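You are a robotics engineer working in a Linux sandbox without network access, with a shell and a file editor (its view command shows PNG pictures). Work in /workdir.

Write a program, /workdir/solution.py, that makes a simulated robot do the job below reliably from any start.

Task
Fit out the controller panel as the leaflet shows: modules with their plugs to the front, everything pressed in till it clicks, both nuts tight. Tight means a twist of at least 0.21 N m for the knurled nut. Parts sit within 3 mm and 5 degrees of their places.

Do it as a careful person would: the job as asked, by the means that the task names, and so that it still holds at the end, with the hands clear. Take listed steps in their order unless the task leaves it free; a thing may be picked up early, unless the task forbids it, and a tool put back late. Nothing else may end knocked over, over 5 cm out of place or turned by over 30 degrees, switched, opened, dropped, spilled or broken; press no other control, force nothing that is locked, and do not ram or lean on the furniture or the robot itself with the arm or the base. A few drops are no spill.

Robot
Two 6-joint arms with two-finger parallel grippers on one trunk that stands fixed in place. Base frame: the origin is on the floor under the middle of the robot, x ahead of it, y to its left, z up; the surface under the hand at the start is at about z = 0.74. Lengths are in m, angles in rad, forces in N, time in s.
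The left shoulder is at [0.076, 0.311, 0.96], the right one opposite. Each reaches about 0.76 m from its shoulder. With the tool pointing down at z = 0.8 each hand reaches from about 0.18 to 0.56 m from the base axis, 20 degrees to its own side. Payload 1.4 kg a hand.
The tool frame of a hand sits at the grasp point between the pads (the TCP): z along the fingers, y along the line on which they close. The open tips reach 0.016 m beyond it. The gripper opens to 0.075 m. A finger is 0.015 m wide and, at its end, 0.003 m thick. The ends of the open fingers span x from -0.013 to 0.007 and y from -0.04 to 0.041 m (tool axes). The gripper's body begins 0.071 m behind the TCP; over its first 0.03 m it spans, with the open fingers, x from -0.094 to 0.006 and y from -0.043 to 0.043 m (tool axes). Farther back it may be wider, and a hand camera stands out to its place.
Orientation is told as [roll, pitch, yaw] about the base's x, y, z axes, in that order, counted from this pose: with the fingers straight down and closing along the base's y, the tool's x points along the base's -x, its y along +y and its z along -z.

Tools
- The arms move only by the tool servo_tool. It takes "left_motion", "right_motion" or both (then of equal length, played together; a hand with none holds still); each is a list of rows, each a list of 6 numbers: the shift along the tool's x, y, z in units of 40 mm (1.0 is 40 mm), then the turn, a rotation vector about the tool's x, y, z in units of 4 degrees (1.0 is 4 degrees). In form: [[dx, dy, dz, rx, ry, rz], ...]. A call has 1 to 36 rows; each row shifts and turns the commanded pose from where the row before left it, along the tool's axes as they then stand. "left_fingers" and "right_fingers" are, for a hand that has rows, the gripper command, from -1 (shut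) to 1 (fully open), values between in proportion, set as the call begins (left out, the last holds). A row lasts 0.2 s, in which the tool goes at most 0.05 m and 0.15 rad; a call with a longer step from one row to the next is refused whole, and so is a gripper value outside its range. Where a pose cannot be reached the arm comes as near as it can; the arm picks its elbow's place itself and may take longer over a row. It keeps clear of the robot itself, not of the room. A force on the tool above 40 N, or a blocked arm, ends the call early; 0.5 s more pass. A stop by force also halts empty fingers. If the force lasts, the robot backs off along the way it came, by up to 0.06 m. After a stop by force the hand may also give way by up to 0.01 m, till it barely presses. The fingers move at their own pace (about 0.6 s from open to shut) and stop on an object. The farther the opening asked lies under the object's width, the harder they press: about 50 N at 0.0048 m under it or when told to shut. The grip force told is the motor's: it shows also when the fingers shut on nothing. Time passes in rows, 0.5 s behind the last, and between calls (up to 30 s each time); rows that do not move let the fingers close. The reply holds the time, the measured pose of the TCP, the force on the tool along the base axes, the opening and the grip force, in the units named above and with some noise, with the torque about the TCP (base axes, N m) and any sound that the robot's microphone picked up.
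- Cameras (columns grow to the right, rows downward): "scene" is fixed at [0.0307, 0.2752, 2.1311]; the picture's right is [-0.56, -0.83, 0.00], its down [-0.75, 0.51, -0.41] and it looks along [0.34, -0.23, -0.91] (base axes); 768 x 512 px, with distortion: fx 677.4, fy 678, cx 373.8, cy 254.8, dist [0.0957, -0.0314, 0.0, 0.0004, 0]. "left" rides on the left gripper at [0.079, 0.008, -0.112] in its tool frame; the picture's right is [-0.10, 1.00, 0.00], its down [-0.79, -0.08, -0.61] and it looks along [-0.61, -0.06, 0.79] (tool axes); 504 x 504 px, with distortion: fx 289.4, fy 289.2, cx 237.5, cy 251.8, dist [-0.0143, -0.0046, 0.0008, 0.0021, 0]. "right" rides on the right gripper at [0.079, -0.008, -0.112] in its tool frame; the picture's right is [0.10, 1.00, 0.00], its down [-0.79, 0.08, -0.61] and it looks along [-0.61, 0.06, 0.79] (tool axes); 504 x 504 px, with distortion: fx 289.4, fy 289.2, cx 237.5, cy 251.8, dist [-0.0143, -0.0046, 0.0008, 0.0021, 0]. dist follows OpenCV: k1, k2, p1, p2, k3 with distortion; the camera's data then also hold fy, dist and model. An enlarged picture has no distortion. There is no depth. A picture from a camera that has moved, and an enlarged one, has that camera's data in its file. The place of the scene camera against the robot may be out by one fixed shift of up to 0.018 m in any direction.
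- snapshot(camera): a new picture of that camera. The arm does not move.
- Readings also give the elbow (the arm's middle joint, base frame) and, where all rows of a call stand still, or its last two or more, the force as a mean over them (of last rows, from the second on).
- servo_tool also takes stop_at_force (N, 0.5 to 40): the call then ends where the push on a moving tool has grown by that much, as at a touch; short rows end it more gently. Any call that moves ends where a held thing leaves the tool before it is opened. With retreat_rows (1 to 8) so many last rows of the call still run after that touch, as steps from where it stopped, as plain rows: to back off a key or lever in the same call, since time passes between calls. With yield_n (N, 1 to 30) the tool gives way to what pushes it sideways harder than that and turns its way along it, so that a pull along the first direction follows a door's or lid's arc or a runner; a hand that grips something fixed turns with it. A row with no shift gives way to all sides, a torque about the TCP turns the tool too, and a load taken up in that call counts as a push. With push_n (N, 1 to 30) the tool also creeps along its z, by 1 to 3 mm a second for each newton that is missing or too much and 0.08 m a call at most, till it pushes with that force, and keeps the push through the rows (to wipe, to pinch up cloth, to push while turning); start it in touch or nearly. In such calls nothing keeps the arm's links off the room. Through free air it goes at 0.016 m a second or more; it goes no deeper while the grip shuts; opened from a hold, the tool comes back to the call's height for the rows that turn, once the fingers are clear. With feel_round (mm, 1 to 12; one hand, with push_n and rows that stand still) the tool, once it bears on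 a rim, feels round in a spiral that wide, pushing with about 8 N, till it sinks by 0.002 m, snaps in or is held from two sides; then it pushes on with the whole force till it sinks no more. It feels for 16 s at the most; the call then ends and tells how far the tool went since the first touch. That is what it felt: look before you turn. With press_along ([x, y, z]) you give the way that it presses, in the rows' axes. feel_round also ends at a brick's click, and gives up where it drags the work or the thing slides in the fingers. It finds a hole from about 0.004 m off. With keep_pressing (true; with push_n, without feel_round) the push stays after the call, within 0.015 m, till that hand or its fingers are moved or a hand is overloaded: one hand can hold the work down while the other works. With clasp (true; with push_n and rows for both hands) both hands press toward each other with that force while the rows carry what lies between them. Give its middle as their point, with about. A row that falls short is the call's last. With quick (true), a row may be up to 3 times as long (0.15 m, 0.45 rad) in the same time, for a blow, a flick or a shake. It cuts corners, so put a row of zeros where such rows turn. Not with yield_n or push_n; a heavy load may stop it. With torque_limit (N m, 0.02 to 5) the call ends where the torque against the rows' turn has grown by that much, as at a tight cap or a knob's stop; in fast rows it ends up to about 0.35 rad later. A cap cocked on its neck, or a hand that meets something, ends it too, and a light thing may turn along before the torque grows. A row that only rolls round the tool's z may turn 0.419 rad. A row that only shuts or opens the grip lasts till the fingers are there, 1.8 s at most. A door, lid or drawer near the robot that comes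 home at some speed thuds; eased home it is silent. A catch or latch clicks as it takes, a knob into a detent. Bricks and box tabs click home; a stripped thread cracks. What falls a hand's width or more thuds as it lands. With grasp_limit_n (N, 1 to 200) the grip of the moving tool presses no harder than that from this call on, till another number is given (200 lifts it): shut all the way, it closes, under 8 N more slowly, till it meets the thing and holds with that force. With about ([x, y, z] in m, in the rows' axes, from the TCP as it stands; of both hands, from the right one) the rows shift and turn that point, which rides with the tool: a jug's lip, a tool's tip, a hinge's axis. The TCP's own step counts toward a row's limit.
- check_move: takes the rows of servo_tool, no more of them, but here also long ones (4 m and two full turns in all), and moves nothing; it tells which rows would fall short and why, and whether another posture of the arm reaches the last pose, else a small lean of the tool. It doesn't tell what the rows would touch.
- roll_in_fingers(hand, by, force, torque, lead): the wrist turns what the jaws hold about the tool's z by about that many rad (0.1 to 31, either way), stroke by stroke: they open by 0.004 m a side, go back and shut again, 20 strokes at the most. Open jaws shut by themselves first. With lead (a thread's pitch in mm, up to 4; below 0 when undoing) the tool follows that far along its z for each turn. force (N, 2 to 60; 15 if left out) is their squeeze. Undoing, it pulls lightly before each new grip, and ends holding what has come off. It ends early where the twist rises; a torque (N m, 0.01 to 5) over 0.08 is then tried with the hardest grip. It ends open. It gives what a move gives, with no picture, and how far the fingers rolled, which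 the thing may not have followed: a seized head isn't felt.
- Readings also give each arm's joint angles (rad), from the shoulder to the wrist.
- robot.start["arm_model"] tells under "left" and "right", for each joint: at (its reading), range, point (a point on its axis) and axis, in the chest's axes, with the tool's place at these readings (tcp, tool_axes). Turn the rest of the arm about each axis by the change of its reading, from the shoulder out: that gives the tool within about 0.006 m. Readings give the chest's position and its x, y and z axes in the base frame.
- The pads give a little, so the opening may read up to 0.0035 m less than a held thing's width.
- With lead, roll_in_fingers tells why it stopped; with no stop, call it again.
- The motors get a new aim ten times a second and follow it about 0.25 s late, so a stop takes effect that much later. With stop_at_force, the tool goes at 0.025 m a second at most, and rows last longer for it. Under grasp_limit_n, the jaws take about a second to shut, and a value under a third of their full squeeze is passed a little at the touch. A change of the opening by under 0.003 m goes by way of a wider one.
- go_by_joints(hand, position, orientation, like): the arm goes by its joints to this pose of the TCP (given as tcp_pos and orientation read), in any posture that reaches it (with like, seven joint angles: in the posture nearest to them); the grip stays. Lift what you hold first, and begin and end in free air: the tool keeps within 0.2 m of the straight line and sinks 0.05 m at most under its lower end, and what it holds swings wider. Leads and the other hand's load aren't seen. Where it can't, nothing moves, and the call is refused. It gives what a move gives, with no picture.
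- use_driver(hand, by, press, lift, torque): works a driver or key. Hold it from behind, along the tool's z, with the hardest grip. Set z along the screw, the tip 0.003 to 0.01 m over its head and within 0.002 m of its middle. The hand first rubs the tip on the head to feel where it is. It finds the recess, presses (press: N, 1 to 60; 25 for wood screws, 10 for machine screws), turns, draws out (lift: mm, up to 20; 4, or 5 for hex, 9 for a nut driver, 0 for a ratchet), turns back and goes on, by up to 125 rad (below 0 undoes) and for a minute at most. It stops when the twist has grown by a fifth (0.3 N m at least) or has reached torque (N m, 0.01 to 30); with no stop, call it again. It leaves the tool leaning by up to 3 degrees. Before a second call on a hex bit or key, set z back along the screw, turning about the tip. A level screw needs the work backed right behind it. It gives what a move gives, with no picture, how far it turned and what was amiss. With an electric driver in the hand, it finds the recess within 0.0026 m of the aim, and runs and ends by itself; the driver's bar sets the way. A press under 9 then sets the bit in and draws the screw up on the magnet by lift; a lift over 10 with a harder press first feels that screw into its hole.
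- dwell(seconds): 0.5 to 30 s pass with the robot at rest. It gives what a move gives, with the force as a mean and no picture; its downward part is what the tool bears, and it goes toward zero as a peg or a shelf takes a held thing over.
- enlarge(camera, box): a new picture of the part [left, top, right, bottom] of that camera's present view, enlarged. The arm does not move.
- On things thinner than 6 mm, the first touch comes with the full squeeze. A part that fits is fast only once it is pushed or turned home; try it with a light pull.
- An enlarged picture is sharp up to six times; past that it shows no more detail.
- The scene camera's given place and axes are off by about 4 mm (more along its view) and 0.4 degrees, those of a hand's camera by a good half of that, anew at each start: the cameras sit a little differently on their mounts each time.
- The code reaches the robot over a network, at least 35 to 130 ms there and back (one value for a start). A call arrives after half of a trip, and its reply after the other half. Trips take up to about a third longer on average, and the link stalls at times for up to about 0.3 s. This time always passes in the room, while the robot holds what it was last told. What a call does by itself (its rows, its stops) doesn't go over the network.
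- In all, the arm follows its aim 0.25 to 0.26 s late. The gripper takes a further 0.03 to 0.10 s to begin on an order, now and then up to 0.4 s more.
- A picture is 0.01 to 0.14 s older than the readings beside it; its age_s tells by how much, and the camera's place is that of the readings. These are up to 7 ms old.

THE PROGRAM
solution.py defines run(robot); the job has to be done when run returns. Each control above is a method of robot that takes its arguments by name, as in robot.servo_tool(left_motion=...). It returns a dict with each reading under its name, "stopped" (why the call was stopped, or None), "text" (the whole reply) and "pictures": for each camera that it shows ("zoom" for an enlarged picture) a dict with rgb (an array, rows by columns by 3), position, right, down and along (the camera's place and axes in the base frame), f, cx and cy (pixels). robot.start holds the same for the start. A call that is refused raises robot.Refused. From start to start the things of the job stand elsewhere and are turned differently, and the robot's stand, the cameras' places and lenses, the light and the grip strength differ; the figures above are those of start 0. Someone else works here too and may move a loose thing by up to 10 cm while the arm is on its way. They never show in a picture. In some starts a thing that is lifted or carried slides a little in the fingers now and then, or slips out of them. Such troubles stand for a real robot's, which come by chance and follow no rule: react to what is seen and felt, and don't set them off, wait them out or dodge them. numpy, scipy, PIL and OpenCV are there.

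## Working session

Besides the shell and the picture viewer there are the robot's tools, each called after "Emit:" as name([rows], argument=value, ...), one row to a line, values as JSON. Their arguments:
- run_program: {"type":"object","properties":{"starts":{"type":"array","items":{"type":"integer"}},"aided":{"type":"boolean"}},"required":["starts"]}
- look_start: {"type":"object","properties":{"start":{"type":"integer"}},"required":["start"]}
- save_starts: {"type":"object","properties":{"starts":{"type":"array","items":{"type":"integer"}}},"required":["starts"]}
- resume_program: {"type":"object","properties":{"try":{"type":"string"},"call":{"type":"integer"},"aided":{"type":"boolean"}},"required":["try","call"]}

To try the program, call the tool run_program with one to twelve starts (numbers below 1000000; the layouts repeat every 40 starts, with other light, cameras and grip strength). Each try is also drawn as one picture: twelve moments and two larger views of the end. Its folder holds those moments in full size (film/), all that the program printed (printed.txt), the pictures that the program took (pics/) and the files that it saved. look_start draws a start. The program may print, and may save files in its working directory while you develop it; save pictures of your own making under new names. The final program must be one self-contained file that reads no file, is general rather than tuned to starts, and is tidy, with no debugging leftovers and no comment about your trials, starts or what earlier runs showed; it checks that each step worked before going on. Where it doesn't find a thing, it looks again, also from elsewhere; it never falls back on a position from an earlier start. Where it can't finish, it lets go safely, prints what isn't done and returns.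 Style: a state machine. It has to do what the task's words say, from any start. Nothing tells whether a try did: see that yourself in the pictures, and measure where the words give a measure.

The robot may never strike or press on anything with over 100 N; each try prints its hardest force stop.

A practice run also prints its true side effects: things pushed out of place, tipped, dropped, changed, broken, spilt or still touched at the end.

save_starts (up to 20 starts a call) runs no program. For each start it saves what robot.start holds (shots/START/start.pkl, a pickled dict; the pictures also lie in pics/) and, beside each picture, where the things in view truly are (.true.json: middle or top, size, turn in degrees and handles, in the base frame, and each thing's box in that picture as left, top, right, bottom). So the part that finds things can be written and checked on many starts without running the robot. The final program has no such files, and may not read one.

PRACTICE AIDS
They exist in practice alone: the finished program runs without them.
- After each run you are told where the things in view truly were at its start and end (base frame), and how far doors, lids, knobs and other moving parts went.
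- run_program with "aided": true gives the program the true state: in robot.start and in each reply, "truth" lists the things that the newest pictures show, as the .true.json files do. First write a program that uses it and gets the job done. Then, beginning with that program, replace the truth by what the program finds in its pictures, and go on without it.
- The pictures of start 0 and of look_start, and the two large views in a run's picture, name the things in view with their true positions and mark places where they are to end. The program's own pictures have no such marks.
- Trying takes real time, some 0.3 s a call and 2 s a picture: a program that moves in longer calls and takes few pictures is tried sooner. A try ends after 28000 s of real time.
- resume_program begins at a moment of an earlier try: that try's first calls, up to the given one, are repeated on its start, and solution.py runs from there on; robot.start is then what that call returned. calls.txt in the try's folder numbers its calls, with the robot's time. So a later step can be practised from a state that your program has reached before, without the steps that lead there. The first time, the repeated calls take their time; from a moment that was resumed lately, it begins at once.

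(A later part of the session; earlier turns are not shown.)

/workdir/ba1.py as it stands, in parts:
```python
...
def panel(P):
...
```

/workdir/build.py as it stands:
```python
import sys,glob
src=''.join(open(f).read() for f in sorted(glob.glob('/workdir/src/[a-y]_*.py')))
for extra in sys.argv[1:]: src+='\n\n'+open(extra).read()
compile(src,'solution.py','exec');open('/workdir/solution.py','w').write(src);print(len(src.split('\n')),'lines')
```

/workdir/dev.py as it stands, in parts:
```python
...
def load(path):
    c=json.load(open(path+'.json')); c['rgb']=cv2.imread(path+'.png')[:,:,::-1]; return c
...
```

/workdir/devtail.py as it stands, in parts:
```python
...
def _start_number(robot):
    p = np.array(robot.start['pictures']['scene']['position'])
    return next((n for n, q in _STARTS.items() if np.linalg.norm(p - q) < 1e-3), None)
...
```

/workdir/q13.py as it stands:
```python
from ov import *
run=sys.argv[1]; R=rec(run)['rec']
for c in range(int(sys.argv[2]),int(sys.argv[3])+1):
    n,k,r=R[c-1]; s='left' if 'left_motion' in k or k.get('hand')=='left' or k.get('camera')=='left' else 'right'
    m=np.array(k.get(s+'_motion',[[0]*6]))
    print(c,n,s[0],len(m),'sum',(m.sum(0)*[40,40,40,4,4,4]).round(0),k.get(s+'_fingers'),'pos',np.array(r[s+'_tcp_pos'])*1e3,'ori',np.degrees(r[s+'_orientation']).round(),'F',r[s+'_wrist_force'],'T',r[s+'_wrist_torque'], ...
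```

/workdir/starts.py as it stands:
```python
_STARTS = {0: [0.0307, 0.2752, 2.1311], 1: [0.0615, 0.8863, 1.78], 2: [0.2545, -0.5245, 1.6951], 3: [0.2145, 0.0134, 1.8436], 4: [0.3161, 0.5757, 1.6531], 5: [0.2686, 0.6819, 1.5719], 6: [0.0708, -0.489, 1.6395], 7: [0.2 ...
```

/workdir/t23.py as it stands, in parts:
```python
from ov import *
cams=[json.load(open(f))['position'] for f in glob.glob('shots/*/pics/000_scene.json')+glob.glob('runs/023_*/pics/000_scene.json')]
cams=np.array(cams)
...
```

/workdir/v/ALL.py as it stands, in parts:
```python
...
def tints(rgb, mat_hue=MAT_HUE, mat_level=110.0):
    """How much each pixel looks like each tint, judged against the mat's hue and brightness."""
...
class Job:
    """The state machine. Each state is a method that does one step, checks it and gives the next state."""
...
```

View /workdir/v/a.png

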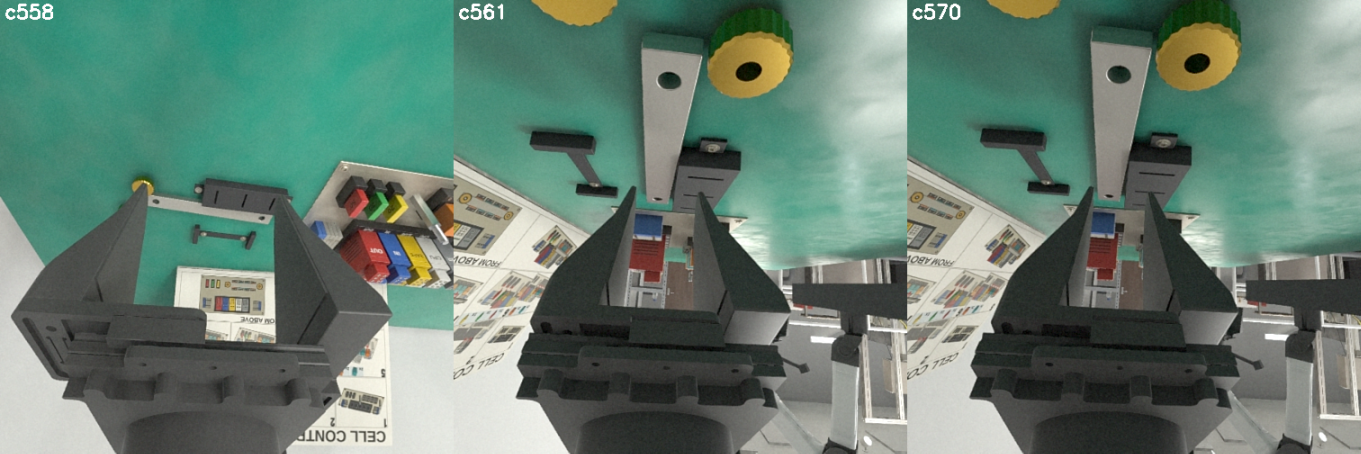

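```bash
cd /workdir && sed -i "s/^    m=np.array/    if s+'_tcp_pos' not in r: continue\n    m=np.array/" q13.py && python q13.py 023_start123 560 565 | cut -c1-260; python q13.py 023_start123 569 577| cut -c1-260; echo; sed -n 798,812p runs/023_start130/log.txt | cut -c1-200;  python q13.py 023_start130 529 534| cut -c1-260; sed -n 782,796p runs/023_start138/log.txt | cut -c1-200;  python q13.py 023_start138 512 517| cut -c1-260
```

```text
560 servo_tool r 9 sum [58. 14. 78. -5.  1.  4.] None pos [ 597.9 -300.8  794.6] ori [ -6. -41.  92.] F [-8.7, 0.7, 0.1] T [-0.05, -0.16, 0.01] q [-0.14  1.34  0.    0.47  1.35  0.85 -1.71] None 
562 servo_tool r 4 sum [14. -6. 15.  1.  0. -2.] None pos [ 602.2 -301.2  766.3] ori [ -7. -41.  92.] F [-0.3, -0.3, -1.1] T [0.02, 0.11, 0.05] q [-0.15  1.4   0.    0.45  1.3   0.84 -1.72] None stopped in row 4 (right hand): the force on the tool passed 
563 servo_tool r 1 sum [-3. -1. -3.  0. -0. -0.] 0.14933333333333332 pos [ 599.1 -301.3  762.5] ori [ -6. -41.  92.] F [9.7, -2.8, -2.1] T [0.01, 0.04, 0.01] q [-0.15  1.38  0.    0.51  1.27  0.84 -1.72] None 
564 servo_tool r 10 sum [ -87.  -17. -100.    7.   -1.   -6.] None pos [ 593.3 -300.6  898.3] ori [-19. -40. 101.] F [1.1, -0.2, -0.6] T [-0.06, 0.02, -0.04] q [-0.15  0.96  0.    0.82  1.22  0.82 -1.74] None 
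565 go_by_joints r 1 sum [0 0 0 0 0 0] None pos [ 598.2 -302.6  912.3] ori [-21. -40. 102.] F [-4.4, 1.3, 0.2] T [-0.04, 0.01, 0.01] q [-0.16  0.96  0.    0.77  1.25  0.81 -1.74] None 
569 servo_tool r 9 sum [60. 11. 77. -5.  1.  4.] None pos [ 595.6 -300.2  797.6] ori [ -6. -41.  91.] F [-7.1, 1.3, 1.1] T [0.01, -0.04, 0.0] q [-0.14  1.31  0.    0.51  1.34  0.85 -1.71] None 
571 servo_tool r 5 sum [16. -6. 17.  1.  0. -1.] None pos [ 601.8 -301.5  774.9] ori [ -7. -41.  92.] F [-0.2, 0.0, 1.6] T [0.01, 0.07, -0.02] q [-0.14  1.38  0.    0.47  1.3   0.85 -1.71] None 
573 servo_tool r 4 sum [ 3.  5.  4. -1. -0.  1.] None pos [ 598.2 -301.1  769.3] ori [ -5. -41.  91.] F [-2.5, 0.1, 1.3] T [0.05, 0.03, 0.0] q [-0.14  1.4   0.    0.44  1.33  0.85 -1.71] None 
575 servo_tool r 4 sum [ 7. -4.  6.  1.  0.  0.] None pos [ 601.4 -301.4  767.5] ori [ -6. -41.  91.] F [-7.6, 1.8, 3.1] T [-0.03, -0.04, 0.04] q [-0.14  1.41  0.    0.43  1.31  0.85 -1.7 ] None 
576 servo_tool r 4 sum [ 6.  3.  6. -1. -0. -0.] None pos [ 601.2 -300.9  766.4] ori [ -6. -42.  91.] F [-24.8, 4.6, 8.7] T [-0.06, -0.2, -0.07] q [-0.15  1.4   0.    0.46  1.3   0.83 -1.71] None 
577 servo_tool r 5 sum [-40.  -7. -40.   1.  -1.  -1.] None pos [ 601.8 -300.2  772.6] ori [ -6. -42.  92.] F [-30.3, 6.1, -3.8] T [-0.07, -0.48, -0.03] q [-0.15  1.39  0.    0.46  1.3   0.83 -1.71] None 

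[525 733s]    fit#311 tin bar 0.93/126 d [-0.4 -7.7 -2.7 -5.4  3.1 -5.9] prior [5.1 6.1 4.7 3.3 2.3 3.9] post [3.4 0.8 2.1 1.4 0.9 2. ] 0.3s
[525 733s]     bar now [ 665.2 -295.4  744.3    3.    -1.3   85. ]
[525 733s] == plan tin bar
[525 733s]     tin bar right lean 55 from 55 to 90 tip [-26.   0.   1.] skew 30 seat dz 0 cost 11.0
[525 733s]     tug right tool [ -4.9   0.5  16.8   7.4 139.8  -2.7] hooked True spot [-77.6  -1.9   5.1] way [-46.7  17.9   0. ] cost 8.4 bar [ 665.2 -295.4  744.3    3.    -1.3   85. ]
[525 733s] == drag tin bar
[528 740s]    fit#312 tin bar 0.91/127 d [-1.7  1.7  0.5 -1.3  0.1 -1.7] prior [4.2 4.1 3.8 1.5 1.1 2.1] post [2.8 0.4 1.7 0.8 0.7 1.3] 0.0s
[530 742s]    fit#313 tin bar 0.94/120 d [-0.6  1.7 -1.5 -0.8 -0.4 -0.8] prior [3.3 2.9 2.8 0.9 0.8 1.3] post [2.8 0.5 1.3 0.5 0.6 1.1] 0.0s
[532 745s]    >> servo_tool stopped in row 6 (right hand): the force on the tool passed its limit at 40 N (the readings are from after the stop); the commanded pose is now the measured one stopped in 
[532 745s]     TROUBLE stopped in row 6 (right hand): the force on the tool passed its limit at 40 N (the readings are from after the stop); the commanded pose is now the measured one
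[532 745s] == recover tin bar
[535 749s] == look_around tin bar
[537 752s]    fit#314 panel 0.90/337 d [ 4.  -0.9  1.7  0.  -0.3 -0.3] prior [5.1 3.8 3.9 0.6 0.6 0.5] post [0.5 0.6 0.6 0.2 0.2 0.1] 0.1s
[537 752s]    search tin bar 0.48 135 [ 666. -310.  745.] up [ -0.  -1. 100.]
[537 752s]    fit#315 tin bar 0.85/54 d [ 2.4 -3.8  2.   0.1 -1.7 -2.2] prior [5. 5. 5. 5. 5. 5.] post [3.9 2.9 3.  2.8 1.9 3.4] 0.0s
529 servo_tool r 5 sum [18.  8. 11. -0.  0. -1.] None pos [ 672.5 -353.4  784. ] ori [  3. -42.  -9.] F [1.0, -0.9, 0.0] T [-0.01, 0.07, -0.02] q [-0.09  1.08  0.    1.12  0.21  1.56  0.05] None 
531 servo_tool r 4 sum [ 9. -0.  7.  0.  0. -0.] None pos [ 669.8 -352.9  772.4] ori [  3. -42.  -9.] F [1.3, -0.5, 1.7] T [0.06, 0.04, -0.06] q [-0.09  1.08  0.    1.15  0.17  1.56  0.04] None 
532 servo_tool r 21 sum [ 57.  13. -33.  -0.   2.   1.] None pos [ 658.8 -350.6  765.6] ori [  3. -40. -10.] F [0.1, 0.1, 0.8] T [-0.01, -0.06, 0.01] q [-0.09  1.07  0.    1.2   0.17  1.56  0.06] None stopped in row 6 (right hand): the force on the tool passed
533 servo_tool r 1 sum [-1. -1. -1.  0. -0.  0.] -0.7866666666666666 pos [ 654.2 -351.2  763.3] ori [  3. -39. -10.] F [0.2, -0.7, -0.7] T [-0.04, 0.01, -0.01] q [-0.09  1.07  0.    1.2   0.19  1.56  0.06] None 
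534 servo_tool r 9 sum [ -83.    6. -106.    0.    0.    0.] None pos [ 649.7 -350.2  879.1] ori [  3. -37. -10.] F [-0.1, 0.1, -1.6] T [-0.03, -0.03, -0.01] q [-0.09  0.92  0.    0.98  0.59  1.56  0.06] None 
[508 691s]     still home red fuse True [ 0.1  0.2  0.3  0.5 -0.9  0.4]
[508 691s] == choose red fuse
[508 691s] == plan tin bar
[508 691s]     tin bar right lean 55 from 36 to 90 tip [29.  0.  1.] skew 45 seat dz 0 cost 15.0
[508 691s]     tug right tool [ -8.9  -1.9  14.9 -13.2 124.4   6.9] hooked True spot [78.8 -0.8  5. ] way [-40.9 -62.9   0. ] cost 5.6 bar [ 725.2 -247.3  740.     0.     0.1   81.4]
[508 691s] == drag tin bar
[511 698s]    fit#306 tin bar 0.95/169 d [-5.4 -3.9 -3.1 -0.5 -0.8 -0. ] prior [3.8 4.4 3.4 0.6 1.  2.1] post [1.9 0.9 0.6 0.4 0.4 1. ] 0.3s
[513 700s]    fit#307 tin bar 0.89/144 d [ 0.4 -1.3 -0.7 -0.2 -0.4 -0. ] prior [2.7 3.  1.3 0.5 0.6 1.2] post [2.5 1.5 0.4 0.2 0.3 1.1] 0.0s
[515 706s]    >> servo_tool stopped in row 16 (right hand): the force on the tool passed its limit at 40 N (the readings are from after the stop); the commanded pose is now the measured one stopped in
[515 706s]     TROUBLE stopped in row 16 (right hand): the force on the tool passed its limit at 40 N (the readings are from after the stop); the commanded pose is now the measured one
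[515 706s] == recover tin bar
[518 710s] == look_around tin bar
[520 713s]    fit#308 panel 0.84/350 d [-0.1  0.3  3.2  0.1 -0.3  0.2] prior [5.4 4.  4.1 0.6 0.6 0.6] post [0.4 0.5 0.6 0.2 0.2 0.1] 0.1s
[520 713s]    search tin bar 0.64
[520 713s]     tin bar [ 723. -247.  740.   -1.   -1.   82.]
512 servo_tool r 5 sum [21. -7.  9.  1.  0. -1.] None pos [ 712.7 -171.9  770.8] ori [ -1. -55.  11.] F [-1.2, -0.3, 1.4] T [0.0, 0.11, -0.02] q [ 0.2   1.21  0.    1.05 -0.07  1.58  0.  ] None 
514 servo_tool r 4 sum [ 2. -5.  6.  0. -1.  0.] None pos [ 716.8 -172.5  768.5] ori [ -1. -56.  11.] F [-11.2, -1.7, 5.8] T [-0.04, 0.44, -0.15] q [ 0.19  1.22  0.    1.03 -0.09  1.58 -0.  ] None 
515 servo_tool r 21 sum [ 60. -57. -47.   0.   3.   1.] None pos [ 677.6 -226.7  754.7] ori [ -1. -52.  10.] F [2.6, 0.4, -0.2] T [0.02, -0.05, 0.05] q [ 0.12  1.09  0.    1.35 -0.2   1.55 -0.03] None stopped in row 16 (right hand): the force on the tool passe
516 servo_tool r 1 sum [-0.  1.  2.  0. -0.  0.] -0.7866666666666666 pos [ 677.7 -226.5  754.6] ori [ -1. -52.  10.] F [-5.5, 0.0, 1.8] T [0.0, -0.03, 0.0] q [ 0.12  1.09  0.    1.34 -0.2   1.55 -0.03] None 
517 servo_tool r 9 sum [-112.   -2.  -81.    0.   -1.   -0.] None pos [ 678.7 -225.1  869.8] ori [ -2. -52.  10.] F [0.5, -0.7, -2.6] T [-0.01, -0.05, 0.03] q [ 0.12  0.87  0.    1.24  0.13  1.56 -0.03] None 
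```

```bash
cd /workdir && cat src/g_plan.py
```

```text
# ---------------------------------------------------------------- planning a move

CAMERA_BERTH = 6
AWKWARD = 6.0


class Terrain:
    """The heights of the things on the table, each grown by a few margins."""

    MARGINS = (0, 2, 5, 12)

    def __init__(self, things):
        heights = np.zeros((np.ptp(WORK_AREA, axis=0) / MM).astype(int), np.uint8)
        solids = [apply(thing.pose, solid[2]) for thing in things if thing.pose is not None
                  for solid in thing.shape.solids]
        for points in sorted(solids, key=lambda points: points[:, 2].max()):
            hull = cv2.convexHull(np.round((points[:, :2] - WORK_AREA[0])[:, ::-1] / MM * 8).astype(np.int32))
            cv2.fillConvexPoly(heights, hull, round((points[:, 2].max() - TABLE_Z) / MM), cv2.LINE_8, 3)
        heights = cv2.erode(heights, np.ones((2, 2)))
        discs = [cv2.getStructuringElement(cv2.MORPH_ELLIPSE, (2 * m + 1, 2 * m + 1)) for m in self.MARGINS]
        self.heights = [cv2.dilate(heights, disc) for disc in discs]

    def crowding(self, poses, points):
        """For each pose, into how many of the margins the points reach."""
        counts = [np.zeros(0, int)]
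        last = np.array(self.heights[0].shape) - 1
        for first in range(0, len(poses), 300):
            some = poses[first:first + 300, :3]
            places = np.float32((some[..., :3] @ points.T + some[..., 3:] - np.r_[WORK_AREA[0], TABLE_Z][:, None]) / MM)
            pose, point = np.nonzero(places[:, 2] < self.heights[0].max() + 6)
            x, y, z = places[pose, :, point].T
            cells = (x + 1).astype(int).clip(0, last[0]), (y + 1).astype(int).clip(0, last[1])
            counts.append(sum(np.bincount(pose[(heights[cells] > 0) & (z < heights[cells] + margin / 3 - 0.3)],
                                          minlength=len(some)) > 0
                              for margin, heights in zip(self.MARGINS, self.heights)))
        return np.concatenate(counts)

    def hit_by(self, poses, points):
        return self.crowding(poses, points) == len(self.MARGINS)

    def veiling(self, eyes, points):
        """For each eye, the share of the points that it can't see."""
        rays = points + np.linspace(0.04, 1, 25)[:, None, None] * (eyes[:, None, None] - points)
        x, y, z = np.moveaxis((rays - np.r_[WORK_AREA[0], TABLE_Z]) / MM, -1, 0)
        last = np.array(self.heights[0].shape) - 1
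        tops = self.heights[0][(x + 1).astype(int).clip(0, last[0]), (y + 1).astype(int).clip(0, last[1])]
        return (z < tops - 1.0).any(1).mean(1)


class Grips:
    """Ways to grip a part: the tool's poses in the part's frame before and after the fingers shut."""

    def __init__(self, rows):
        self.rows = rows
        self.entry, self.held = (np.reshape([row[i] for row in rows], (-1, 4, 4)) for i in (0, 1))
        self.span, self.width, self.cost = (np.array([row[i] for row in rows], float) for i in (2, 3, 4))

    def only(self, indices):
        return Grips([self.rows[i] for i in indices])


@functools.lru_cache(maxsize=None)
def grips_of(kind, up, fine=True):
    """The grips on a part that lies with this axis upward; the coarse ones are enough for looking ahead."""
    shape = kind.make(PAINT["grey"])
    on_rim = kind is NUT and not up[2]
    headings = (90, 270) if on_rim else range(0, 360, 90 if kind is not NUT else 15 if fine else 360)
    rows = []
    for heading in np.array(headings) * DEG:
        forward = turned_about(np.array(up), heading, np.roll(up, 1))
        endwise = bool(kind.foot) and abs(np.cross(up, forward)[2]) > 0.5
        body = shape.corners if endwise else shape.solids[0][2]
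        box = frame((body.min(0) + body.max(0)) / 2, np.c_[forward, np.cross(up, forward), up])
        length, width, height = np.ptp(apply(inv(box), body), axis=0) / MM
        depths = [depth for depth in kind.depths if depth < height + 6] or [height - 1]
        if kind is NUT and up[2] < 1:
            depths = (22, 19) if on_rim else (6.5,)
        if width > 65:
            continue
        for lean in [*range(-60, 71, 5), 57.5] if fine else range(-60, 71, 15):
            tool = leaning(0, lean * DEG)
            x, _, z = apply(tool, PAD).T
            for depth in depths if fine else depths[::2]:
                lift = height / 2 - depth - z.min()
                touching = np.abs(z + lift) < (3 if on_rim else height / 2)
                for ahead in np.array([0, -0.15, -0.3, 0.15] if fine and kind is not NUT else [0]) * length:
                    forth = ahead - x[touching].mean()
                    area = (touching & (np.abs(x + forth) < length / 2)).sum() * 1.5 ** 2
                    cost = (max(depths) - depth) / 6 + abs(ahead) / 10 + abs(lean - 20) / 40 + max(0, 140 - area) / 60
                    cost += endwise * (1.5 if kind is FUSE else 0.5)
                    for skew in np.array(kind.skews if fine else [0]) / (1 + endwise):
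                        span = width / np.cos(skew * DEG) + 1.7 * depth * abs(np.tan(skew * DEG))
                        span = min(span, max(width, 62))
                        entry, held = (box @ shift(ahead) @ yawed(angle) @ shift(forth - ahead, 0, lift) @ tool
                                       for angle in (skew * DEG, 0))
                        rows.append((entry, held, round(span), round(width), cost + abs(skew) / 12, (heading, lean)))
    return Grips(rows)


class Move:
    """One hand takes a part with a grip and brings it to a target, which is its seat or a stand on the table."""

    def __init__(self, hand, grip, target, cost):
        self.hand, self.grip, self.target, self.cost = hand, grip, target, cost
        self.entry, self.held, self.span, self.width = grip[:4]

    @property
    def skew(self):
        return np.linalg.norm(gap(self.entry, self.held)[3:])


def strain(hand, poses, openings, terrain, least_slack=0.05):
    """How awkward each tool pose is; endless where it is out of reach or the gripper would hit something."""
    openings = np.broadcast_to(openings, poses.shape[:-2])
    slack = np.minimum(hand.slack(poses), hand.slack(raised(poses, 40 * MM)) + 0.03)
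    cost = np.where(slack > least_slack, 8 * np.maximum(0.25 - slack, 0), np.inf)
    for opening in np.unique(openings[np.isfinite(cost)]):
        these = np.isfinite(cost) & (openings == opening)
        lowest = (poses[these][:, 2, :3] @ gripper_shape(round(opening)).corners.T).min(1) + poses[these][:, 2, 3]
        cost[these] += np.where(lowest < TABLE_Z, np.inf, 0)
        these &= np.isfinite(cost)
        crowding = terrain.crowding(poses[these], gripper_shape(round(opening), berth=CAMERA_BERTH).skin)
        cost[these] += np.array([0, 0.2, 0.8, 2, np.inf])[crowding]
    return cost


def lenient_strain(hand, poses, openings, terrain):
    """The strain, where poses that are only just out of bounds may be taken at a price."""
    return np.minimum(strain(hand, poses, openings, terrain),
                      4 + strain(hand, raised(poses, 3 * MM), openings - 3, terrain, 0.01))


def with_blindness(costs, hand, poses, part, pose, terrain):
    """The costs of tool poses, raised where the hand's camera would have a poor view of the part at a pose."""
    corners = apply(pose, part.shape.solids[0][2])
    corners = corners[::max(1, len(corners) // 8)]
    these = np.isfinite(costs)
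    eyes = (poses[these] @ hand.mount)[:, :3, 3]
    hidden = terrain.veiling(eyes, np.vstack([corners, (corners + corners.mean(0)) / 2]))
    costs[these] += 1.5 * hidden + 6 * hidden ** 4
    return costs


def seats_of(part):
    """The poses in which the hand may leave a part at its place, with what each costs."""
    if part.kind is NUT:
        return np.array([part.goal @ shift(z=NUT.catch) @ yawed(yaw * DEG) for yaw in range(0, 360, 15)]), np.zeros(24)
    seats = [(np.eye(4), 0)]
    if part.kind is MODULE:
        seats += [(shift(z=6) @ frame(R=turn([roll * DEG, 0, 0])), abs(roll) / 3) for roll in (-4.5, 4.5, 6)]
    else:
        seats += [(shift(z=8), 0.3), (shift(z=12), 2)] if part.kind is BAR else [(shift(z=2.5), 1.5)]
        seats += [(seat @ yawed(np.pi), cost) for seat, cost in seats]
    return np.array([part.goal @ seat for seat, _ in seats]), np.array([cost for _, cost in seats])


def seating_cost(hand, part, held, widths, terrain, judge=strain):
    """For each seat and each grip, how awkward it is to leave the part there. A nut's top has to be in view."""
    seats, costs = seats_of(part)
    poses = seats[:, None] @ held
    unseen = (part.kind is NUT) & (poses[..., 2, 2] > -np.cos(44 * DEG))
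    costs = np.where(unseen, np.inf, judge(hand, poses, widths + 2, terrain) + costs[:, None])
    return seats, with_blindness(costs, hand, raised(poses, 5 * MM), part, raised(seats[0], 5 * MM), terrain)


def stands_for(points, turns, terrain):
    """Poses on the free table near the robot for a thing with these points, turned these ways."""
    stands = [frame((x, y, TABLE_Z - (points @ R.T)[:, 2].min()), turn(UP * yaw * DEG) @ R)
              for R in turns for x in (0.36, 0.43) for y in np.linspace(-0.24, 0.24, 5) for yaw in range(0, 360, 30)]
    stands = np.reshape(stands, (-1, 4, 4))
    return stands[terrain.crowding(stands, points[::4]) == 0]


class Planner:
    """Finds the next move that brings a part nearer to its seat, among the other things as they lie."""

    def __init__(self, hands, part, things, failures):
        self.hands, self.part, self.failures = hands, part, failures
        self.terrain = Terrain([thing for thing in things if thing is not part])
        self.known_stands = {}

    def takes(self, hand, grips):
        """What each grip costs on the part as it lies; more where it would turn the part against something,
        or where one like it has come to nothing."""
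        poses = self.part.footing @ grips.entry
        costs = grips.cost + strain(hand, poses, grips.span + 8, self.terrain)
        askew = np.isfinite(costs) & (grips.entry != grips.held).any((1, 2))
        turned = raised(poses[askew] @ np.linalg.inv(grips.held[askew]), 2 * MM)
        costs[askew] += 4 * self.terrain.hit_by(turned, self.part.shape.skin)
        for move in self.failures:
            costs += (move.hand is hand) * ((grips.entry * move.entry)[:, :3, :3].sum((1, 2)) > 1 + 2 * np.cos(0.3))
        return with_blindness(costs, hand, raised(poses, 25 * MM), self.part, self.part.pose, self.terrain)

    def to_seat(self):
        """The best move straight to the seat, if there is one."""
        moves = []
        for hand in self.hands:
            grips = grips_of(self.part.kind, upward_axis(self.part.pose))
            seats, _ = seats_of(self.part)
            grips = grips.only(np.flatnonzero((hand.slack(seats[:, None] @ grips.held) > 0.05).any(0)))
            taking = self.takes(hand, grips)
            grips, taking = grips.only(np.flatnonzero(np.isfinite(taking))), taking[np.isfinite(taking)]
            seats, seating = seating_cost(hand, self.part, grips.held, grips.width, self.terrain)
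            moves.append(self.cheapest(hand, grips, seats, taking + seating))
        return min(filter(None, moves), key=lambda move: move.cost, default=None)

    @staticmethod
    def cheapest(hand, grips, targets, costs):
        if not np.isfinite(costs).any():
            return None
        target, grip = np.unravel_index(costs.argmin(), costs.shape)
        return Move(hand, grips.rows[grip], targets[target], costs.min())

    def stands(self, any_way):
        """The stands, and for each what the way on from there to the seat costs."""
        if any_way in self.known_stands:
            return self.known_stands[any_way]
        turns = [(0, 0, 0)] if self.part.kind is not FUSE else []
        if any_way and self.part.kind.foot:
            turns += [(90, 0, 0), (-90, 0, 0), (0, 90, 0), (0, -90, 0)]
        if any_way and self.part.kind is NUT:
            turns += [(0, pitch, 0) for pitch in (20, -20, -80, -90, -100)]
        stands = stands_for(self.part.shape.skin, [turn(np.array(rotvec) * DEG) for rotvec in turns], self.terrain)
        grips = Grips([row for up in {upward_axis(stand) for stand in stands}
                       for row in grips_of(self.part.kind, up, False).rows])
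        onward = np.full(len(stands), np.inf)
        links = [(grips.cost + strain(hand, stands[:, None] @ grips.held, grips.span + 8, self.terrain),
                  seating_cost(hand, self.part, grips.held, grips.width, self.terrain)[1].min(0))
                 for hand in self.hands]
        for _ in range(3):
            for handling, seating in links:
                rest = np.minimum(seating, 5 + (handling + onward[:, None]).min(0, initial=np.inf))
                onward = np.minimum(onward, (handling + rest).min(1, initial=np.inf))
        self.known_stands[any_way] = stands, onward
        return stands, onward

    def to_stand(self, any_way):
        """The best move to a stand from which the part can go on, if there is one."""
        stands, onward = self.stands(any_way)
        stands, onward = stands[np.isfinite(onward)], onward[np.isfinite(onward)]
        moves = []
        for hand in self.hands:
            grips = grips_of(self.part.kind, upward_axis(self.part.pose))
            taking = self.takes(hand, grips)
            best = {grips.rows[i][5]: i for i in np.argsort(-taking) if np.isfinite(taking[i])}
            grips, taking = grips.only(best.values()), taking[list(best.values())]
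            leaving = strain(hand, stands[:, None] @ grips.held, grips.span + 8, self.terrain)
            moves.append(self.cheapest(hand, grips, stands, 4 + taking + leaving + 0.7 * onward[:, None]))
        return min(filter(None, moves), key=lambda move: move.cost, default=None)

    def move_aside(self):
        return self.to_stand(False) or self.to_stand(True)

    def next_move(self):
        """The move straight to the seat or, where there is none or it has failed too often, one to a stand."""
        move = self.to_seat() if self.part.kind is not MODULE or tilt_of(self.part.pose) < 45 * DEG else None
        if move is None or move.cost > AWKWARD and len(self.failures) > 2:
            return min(filter(None, (move, self.move_aside())), key=lambda move: move.cost, default=None)
        return move

    def hindrance(self, move):
        """What a move that was planned among other things costs among these."""
        leaving = strain(move.hand, (move.target @ move.held)[None], move.width + 2, self.terrain)
        return (self.takes(move.hand, Grips([move.grip])) + leaving)[0]

    @staticmethod
    def present_grip(hand):
        held, width = inv(hand.hold), round(hand.opening + 1)
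        return Grips([(held, held, width, width, 0.0)])

    def load_to_seat(self, hand):
        """The best move to the seat for the part as it lies in the fingers, if there is one."""
        grips = self.present_grip(hand)
        seats, costs = seating_cost(hand, self.part, grips.held, grips.width, self.terrain, lenient_strain)
        return self.cheapest(hand, grips, seats, costs)

    def load_to_stand(self, hand):
        """The best move to a stand for the part as it lies in the fingers, if there is one.
        Should it be asked for again, that spot costs more."""
        grips = self.present_grip(hand)
        for any_way, limit in ((False, np.inf), (True, np.inf), (True, 50)):
            stands, onward = self.stands(any_way)
            leaving = lenient_strain(hand, stands[:, None] @ grips.held, grips.width + 8, self.terrain)
            move = self.cheapest(hand, grips, stands, leaving + np.minimum(onward, limit)[:, None])
            if move is not None:
                onward += 2 * (np.linalg.norm(stands[:, :3, 3] - move.target[:3, 3], axis=1) < 50 * MM)
                return move
        return None

    def load_to_table(self, hand):
        """The best move to a free spot for the part as it hangs, till it or the fingers touch the table."""
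        grips = self.present_grip(hand)
        points = np.vstack([self.part.shape.skin, apply(grips.held[0], gripper_shape(round(grips.width[0] + 8)).corners)])
        spots = stands_for(points, [(hand.pose @ hand.hold)[:3, :3]], self.terrain)
        poses = raised(spots, 1 * MM)[:, None] @ grips.held
        return self.cheapest(hand, grips, spots, lenient_strain(hand, poses, grips.width + 8, self.terrain))


class Drag:
    """A stroke with the shut fingertips that leaves the bar easier to grip.
    Where it lies flat it is pulled nearer by a hole; where it leans or stands on edge it is pushed over."""

    def __init__(self, hands, bar, things, in_vain):
        self.bar, self.origin = bar, bar.pose
        self.hooked = tilt_of(bar.pose) < ASLANT
        terrain = Terrain([thing for thing in things if thing is not bar])
        slides_off = self.hooked and not bar.on_table
        self.obstacles = Terrain([thing for thing in things
                                  if thing is not bar and not (slides_off and thing.name == "rest")])
        options = []
        for hand in hands:
            for spot, way, cost in self.pulls(hand) if self.hooked else self.pushes():
                cost += 2 * sum(np.linalg.norm(apply(tug.origin, tug.spot) - spot) < 25 * MM
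                                and unit(tug.way) @ unit(way) > 0.8 for tug in in_vain)
                outward = spot - hand.chain.points[1]
                tools = np.array([self.tip_down(np.arctan2(outward[1], outward[0]), lean * DEG, roll * DEG)
                                  for lean in np.arange(40, 61, 2.5) for roll in (0, -60, 60)])
                path = np.array([frame(spot + share * way) @ tools for share in np.linspace(0, 1, 6)])
                costs = strain(hand, path, 0, terrain).max(0) + np.abs(tools[:, 2, 1]) + 10 * np.linalg.norm(outward)
                options.append((cost + costs.min(), hand, apply(inv(bar.pose), spot), way, tools[costs.argmin()]))
        self.cost, self.hand, self.spot, self.way, self.tool = min(options, key=lambda option: option[0])

    def crowding(self, poses):
        return np.array([0, 0.1, 0.3, 0.6, 2.5])[self.obstacles.crowding(poses, self.bar.shape.skin)].max()

    def pulls(self, hand):
        """Where to hook the bar and the way to pull it, with what that costs."""
        for side, veer, length in itertools.product((-1, 1), range(-45, 46, 15), (50, 75, 100)):
            hole = np.array([side * BAR_HOLE, 0, BAR.height - 3]) * MM
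            spot = apply(self.bar.pose, hole)
            inward = unit((hand.chain.points[1] - spot) * (1, 1, 0))
            way = turned_about(UP, veer * DEG, inward) * length * MM
            trail = self.trail(hole, way)
            free = np.cumprod(~self.obstacles.hit_by(trail, self.bar.shape.skin)).mean()
            yield spot - 2 * MM * unit(way), way, self.crowding(trail) - 40 * free * way @ inward

    def pushes(self):
        """Where to begin a push on the bar's upper edge and the way to push, with what that costs."""
        bar = self.bar
        along, top = bar.pose[:3, 0], apply(bar.pose, bar.shape.corners)[:, 2].max()
        for side, station in itertools.product((-1, 1), range(-60, 61, 20)):
            across = side * unit(np.cross(UP, along))
            if across @ bar.pose[:3, 2] * bar.pose[2, 2] > -0.15:
                width = np.ptp(apply(bar.pose, bar.shape.corners) @ across)
                spot = bar.middle + station * MM * along - across * (width / 2 + 10 * MM)
                fallen = frame((*(bar.middle + 15 * MM * across)[:2], TABLE_Z)) @ yawed(yaw_of(bar.pose))
                yield np.r_[spot[:2], top - 6.5 * MM], 26 * MM * across, abs(station) / 40 + self.crowding(fallen[None])

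    @staticmethod
    def tip_down(heading, lean, roll):
        """The tool's pose about the lowest corner of its shut fingertips."""
        tool = leaning(heading, lean) @ yawed(roll)
        return shift(*-apply(tool, FINGER_TIP + (0, 2.9 * np.sign(-tool[2, 1].round(3)), 0))) @ tool

    def trail(self, hole, way):
        """The bar's poses as it trails behind the hole."""
        poses = [self.bar.footing]
        for _ in range(5):
            spot, tail = apply(poses[-1], [hole, hole * (-0.55, 0, 1)])
            swing = angle_about(UP, spot - tail, spot + way / 5 - tail)
            poses.append(nudged(poses[-1], np.r_[way / 5, UP * swing], spot))
        return np.array(poses[1:])

    def start(self, height):
        return frame(apply(self.bar.pose, self.spot) + height * MM * UP) @ self.tool

    def run(self):
        hand, spot = self.hand, apply(self.bar.pose, self.spot)
        shares = np.r_[0, 0, np.linspace(0, 1, 16), 1, 1, 1]
        postures = hand.solve(np.array([frame(share * self.way) @ self.start(0) for share in shares]))
        down = np.minimum(np.minimum(3 + 3 * np.arange(21), 8), 2 + 2 * np.arange(21)[::-1]) * self.hooked
        forces = np.outer(down, -UP) + np.outer(down * (0 < shares) / 2, unit(self.way))
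        with contextlib.suppress(Blocked):
            hand.send(hand.aims_for(postures) + [hand.bend(q, force, spot + share * self.way)
                                                 for q, force, share in zip(postures, forces, shares)])
        hand.relax()
        self.bar.pose = frame(self.way / 2) @ self.bar.pose
```

```bash
cd /workdir && python - <<'E'
import json,glob
d={int(f.split('/')[1]):json.load(open(f))['position'] for f in glob.glob('shots/*/pics/000_scene.json')}
open('starts.py','w').write('_STARTS = '+repr(dict(sorted(d.items())))+'\n')
E
cat > plan.py <<'E'
_PLAN = {}; _TOSS = set(); _DROPS = set(); _SEED = 0
_BLIND = {43, 99}; _BLACK = {172}
E
cat >> devtail.py <<'E'
# ---- scene camera that doesn't show the panel, or nothing at all
_sv0 = Job.scene_view
def _svb(self):
    view = _sv0(self); n = _start_number(self.robot)
    if n in globals().get('_BLACK', ()) or n in globals().get('_BLIND', ()) and self.panel.pose is None: view.rgb[:] = 0; view.tints[:] = 0
    return view
Job.scene_view = _svb
E
python build.py starts.py plan.py devtail.py && timeout 550 python fake.py 2>&1 | tail -5; grep -c . log.txt; grep -m5 "TROUBLE\|Traceback" log.txt
```

```text
2899 lines
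The panel is fitted out.
[1626 2385s] !!!! GIVING UP on brass nut
[1628 2388s] == choose brass nut
[1628 2388s] == finish brass nut
grep: log.txt: No such file or directory
grep: log.txt: No such file or directory
```

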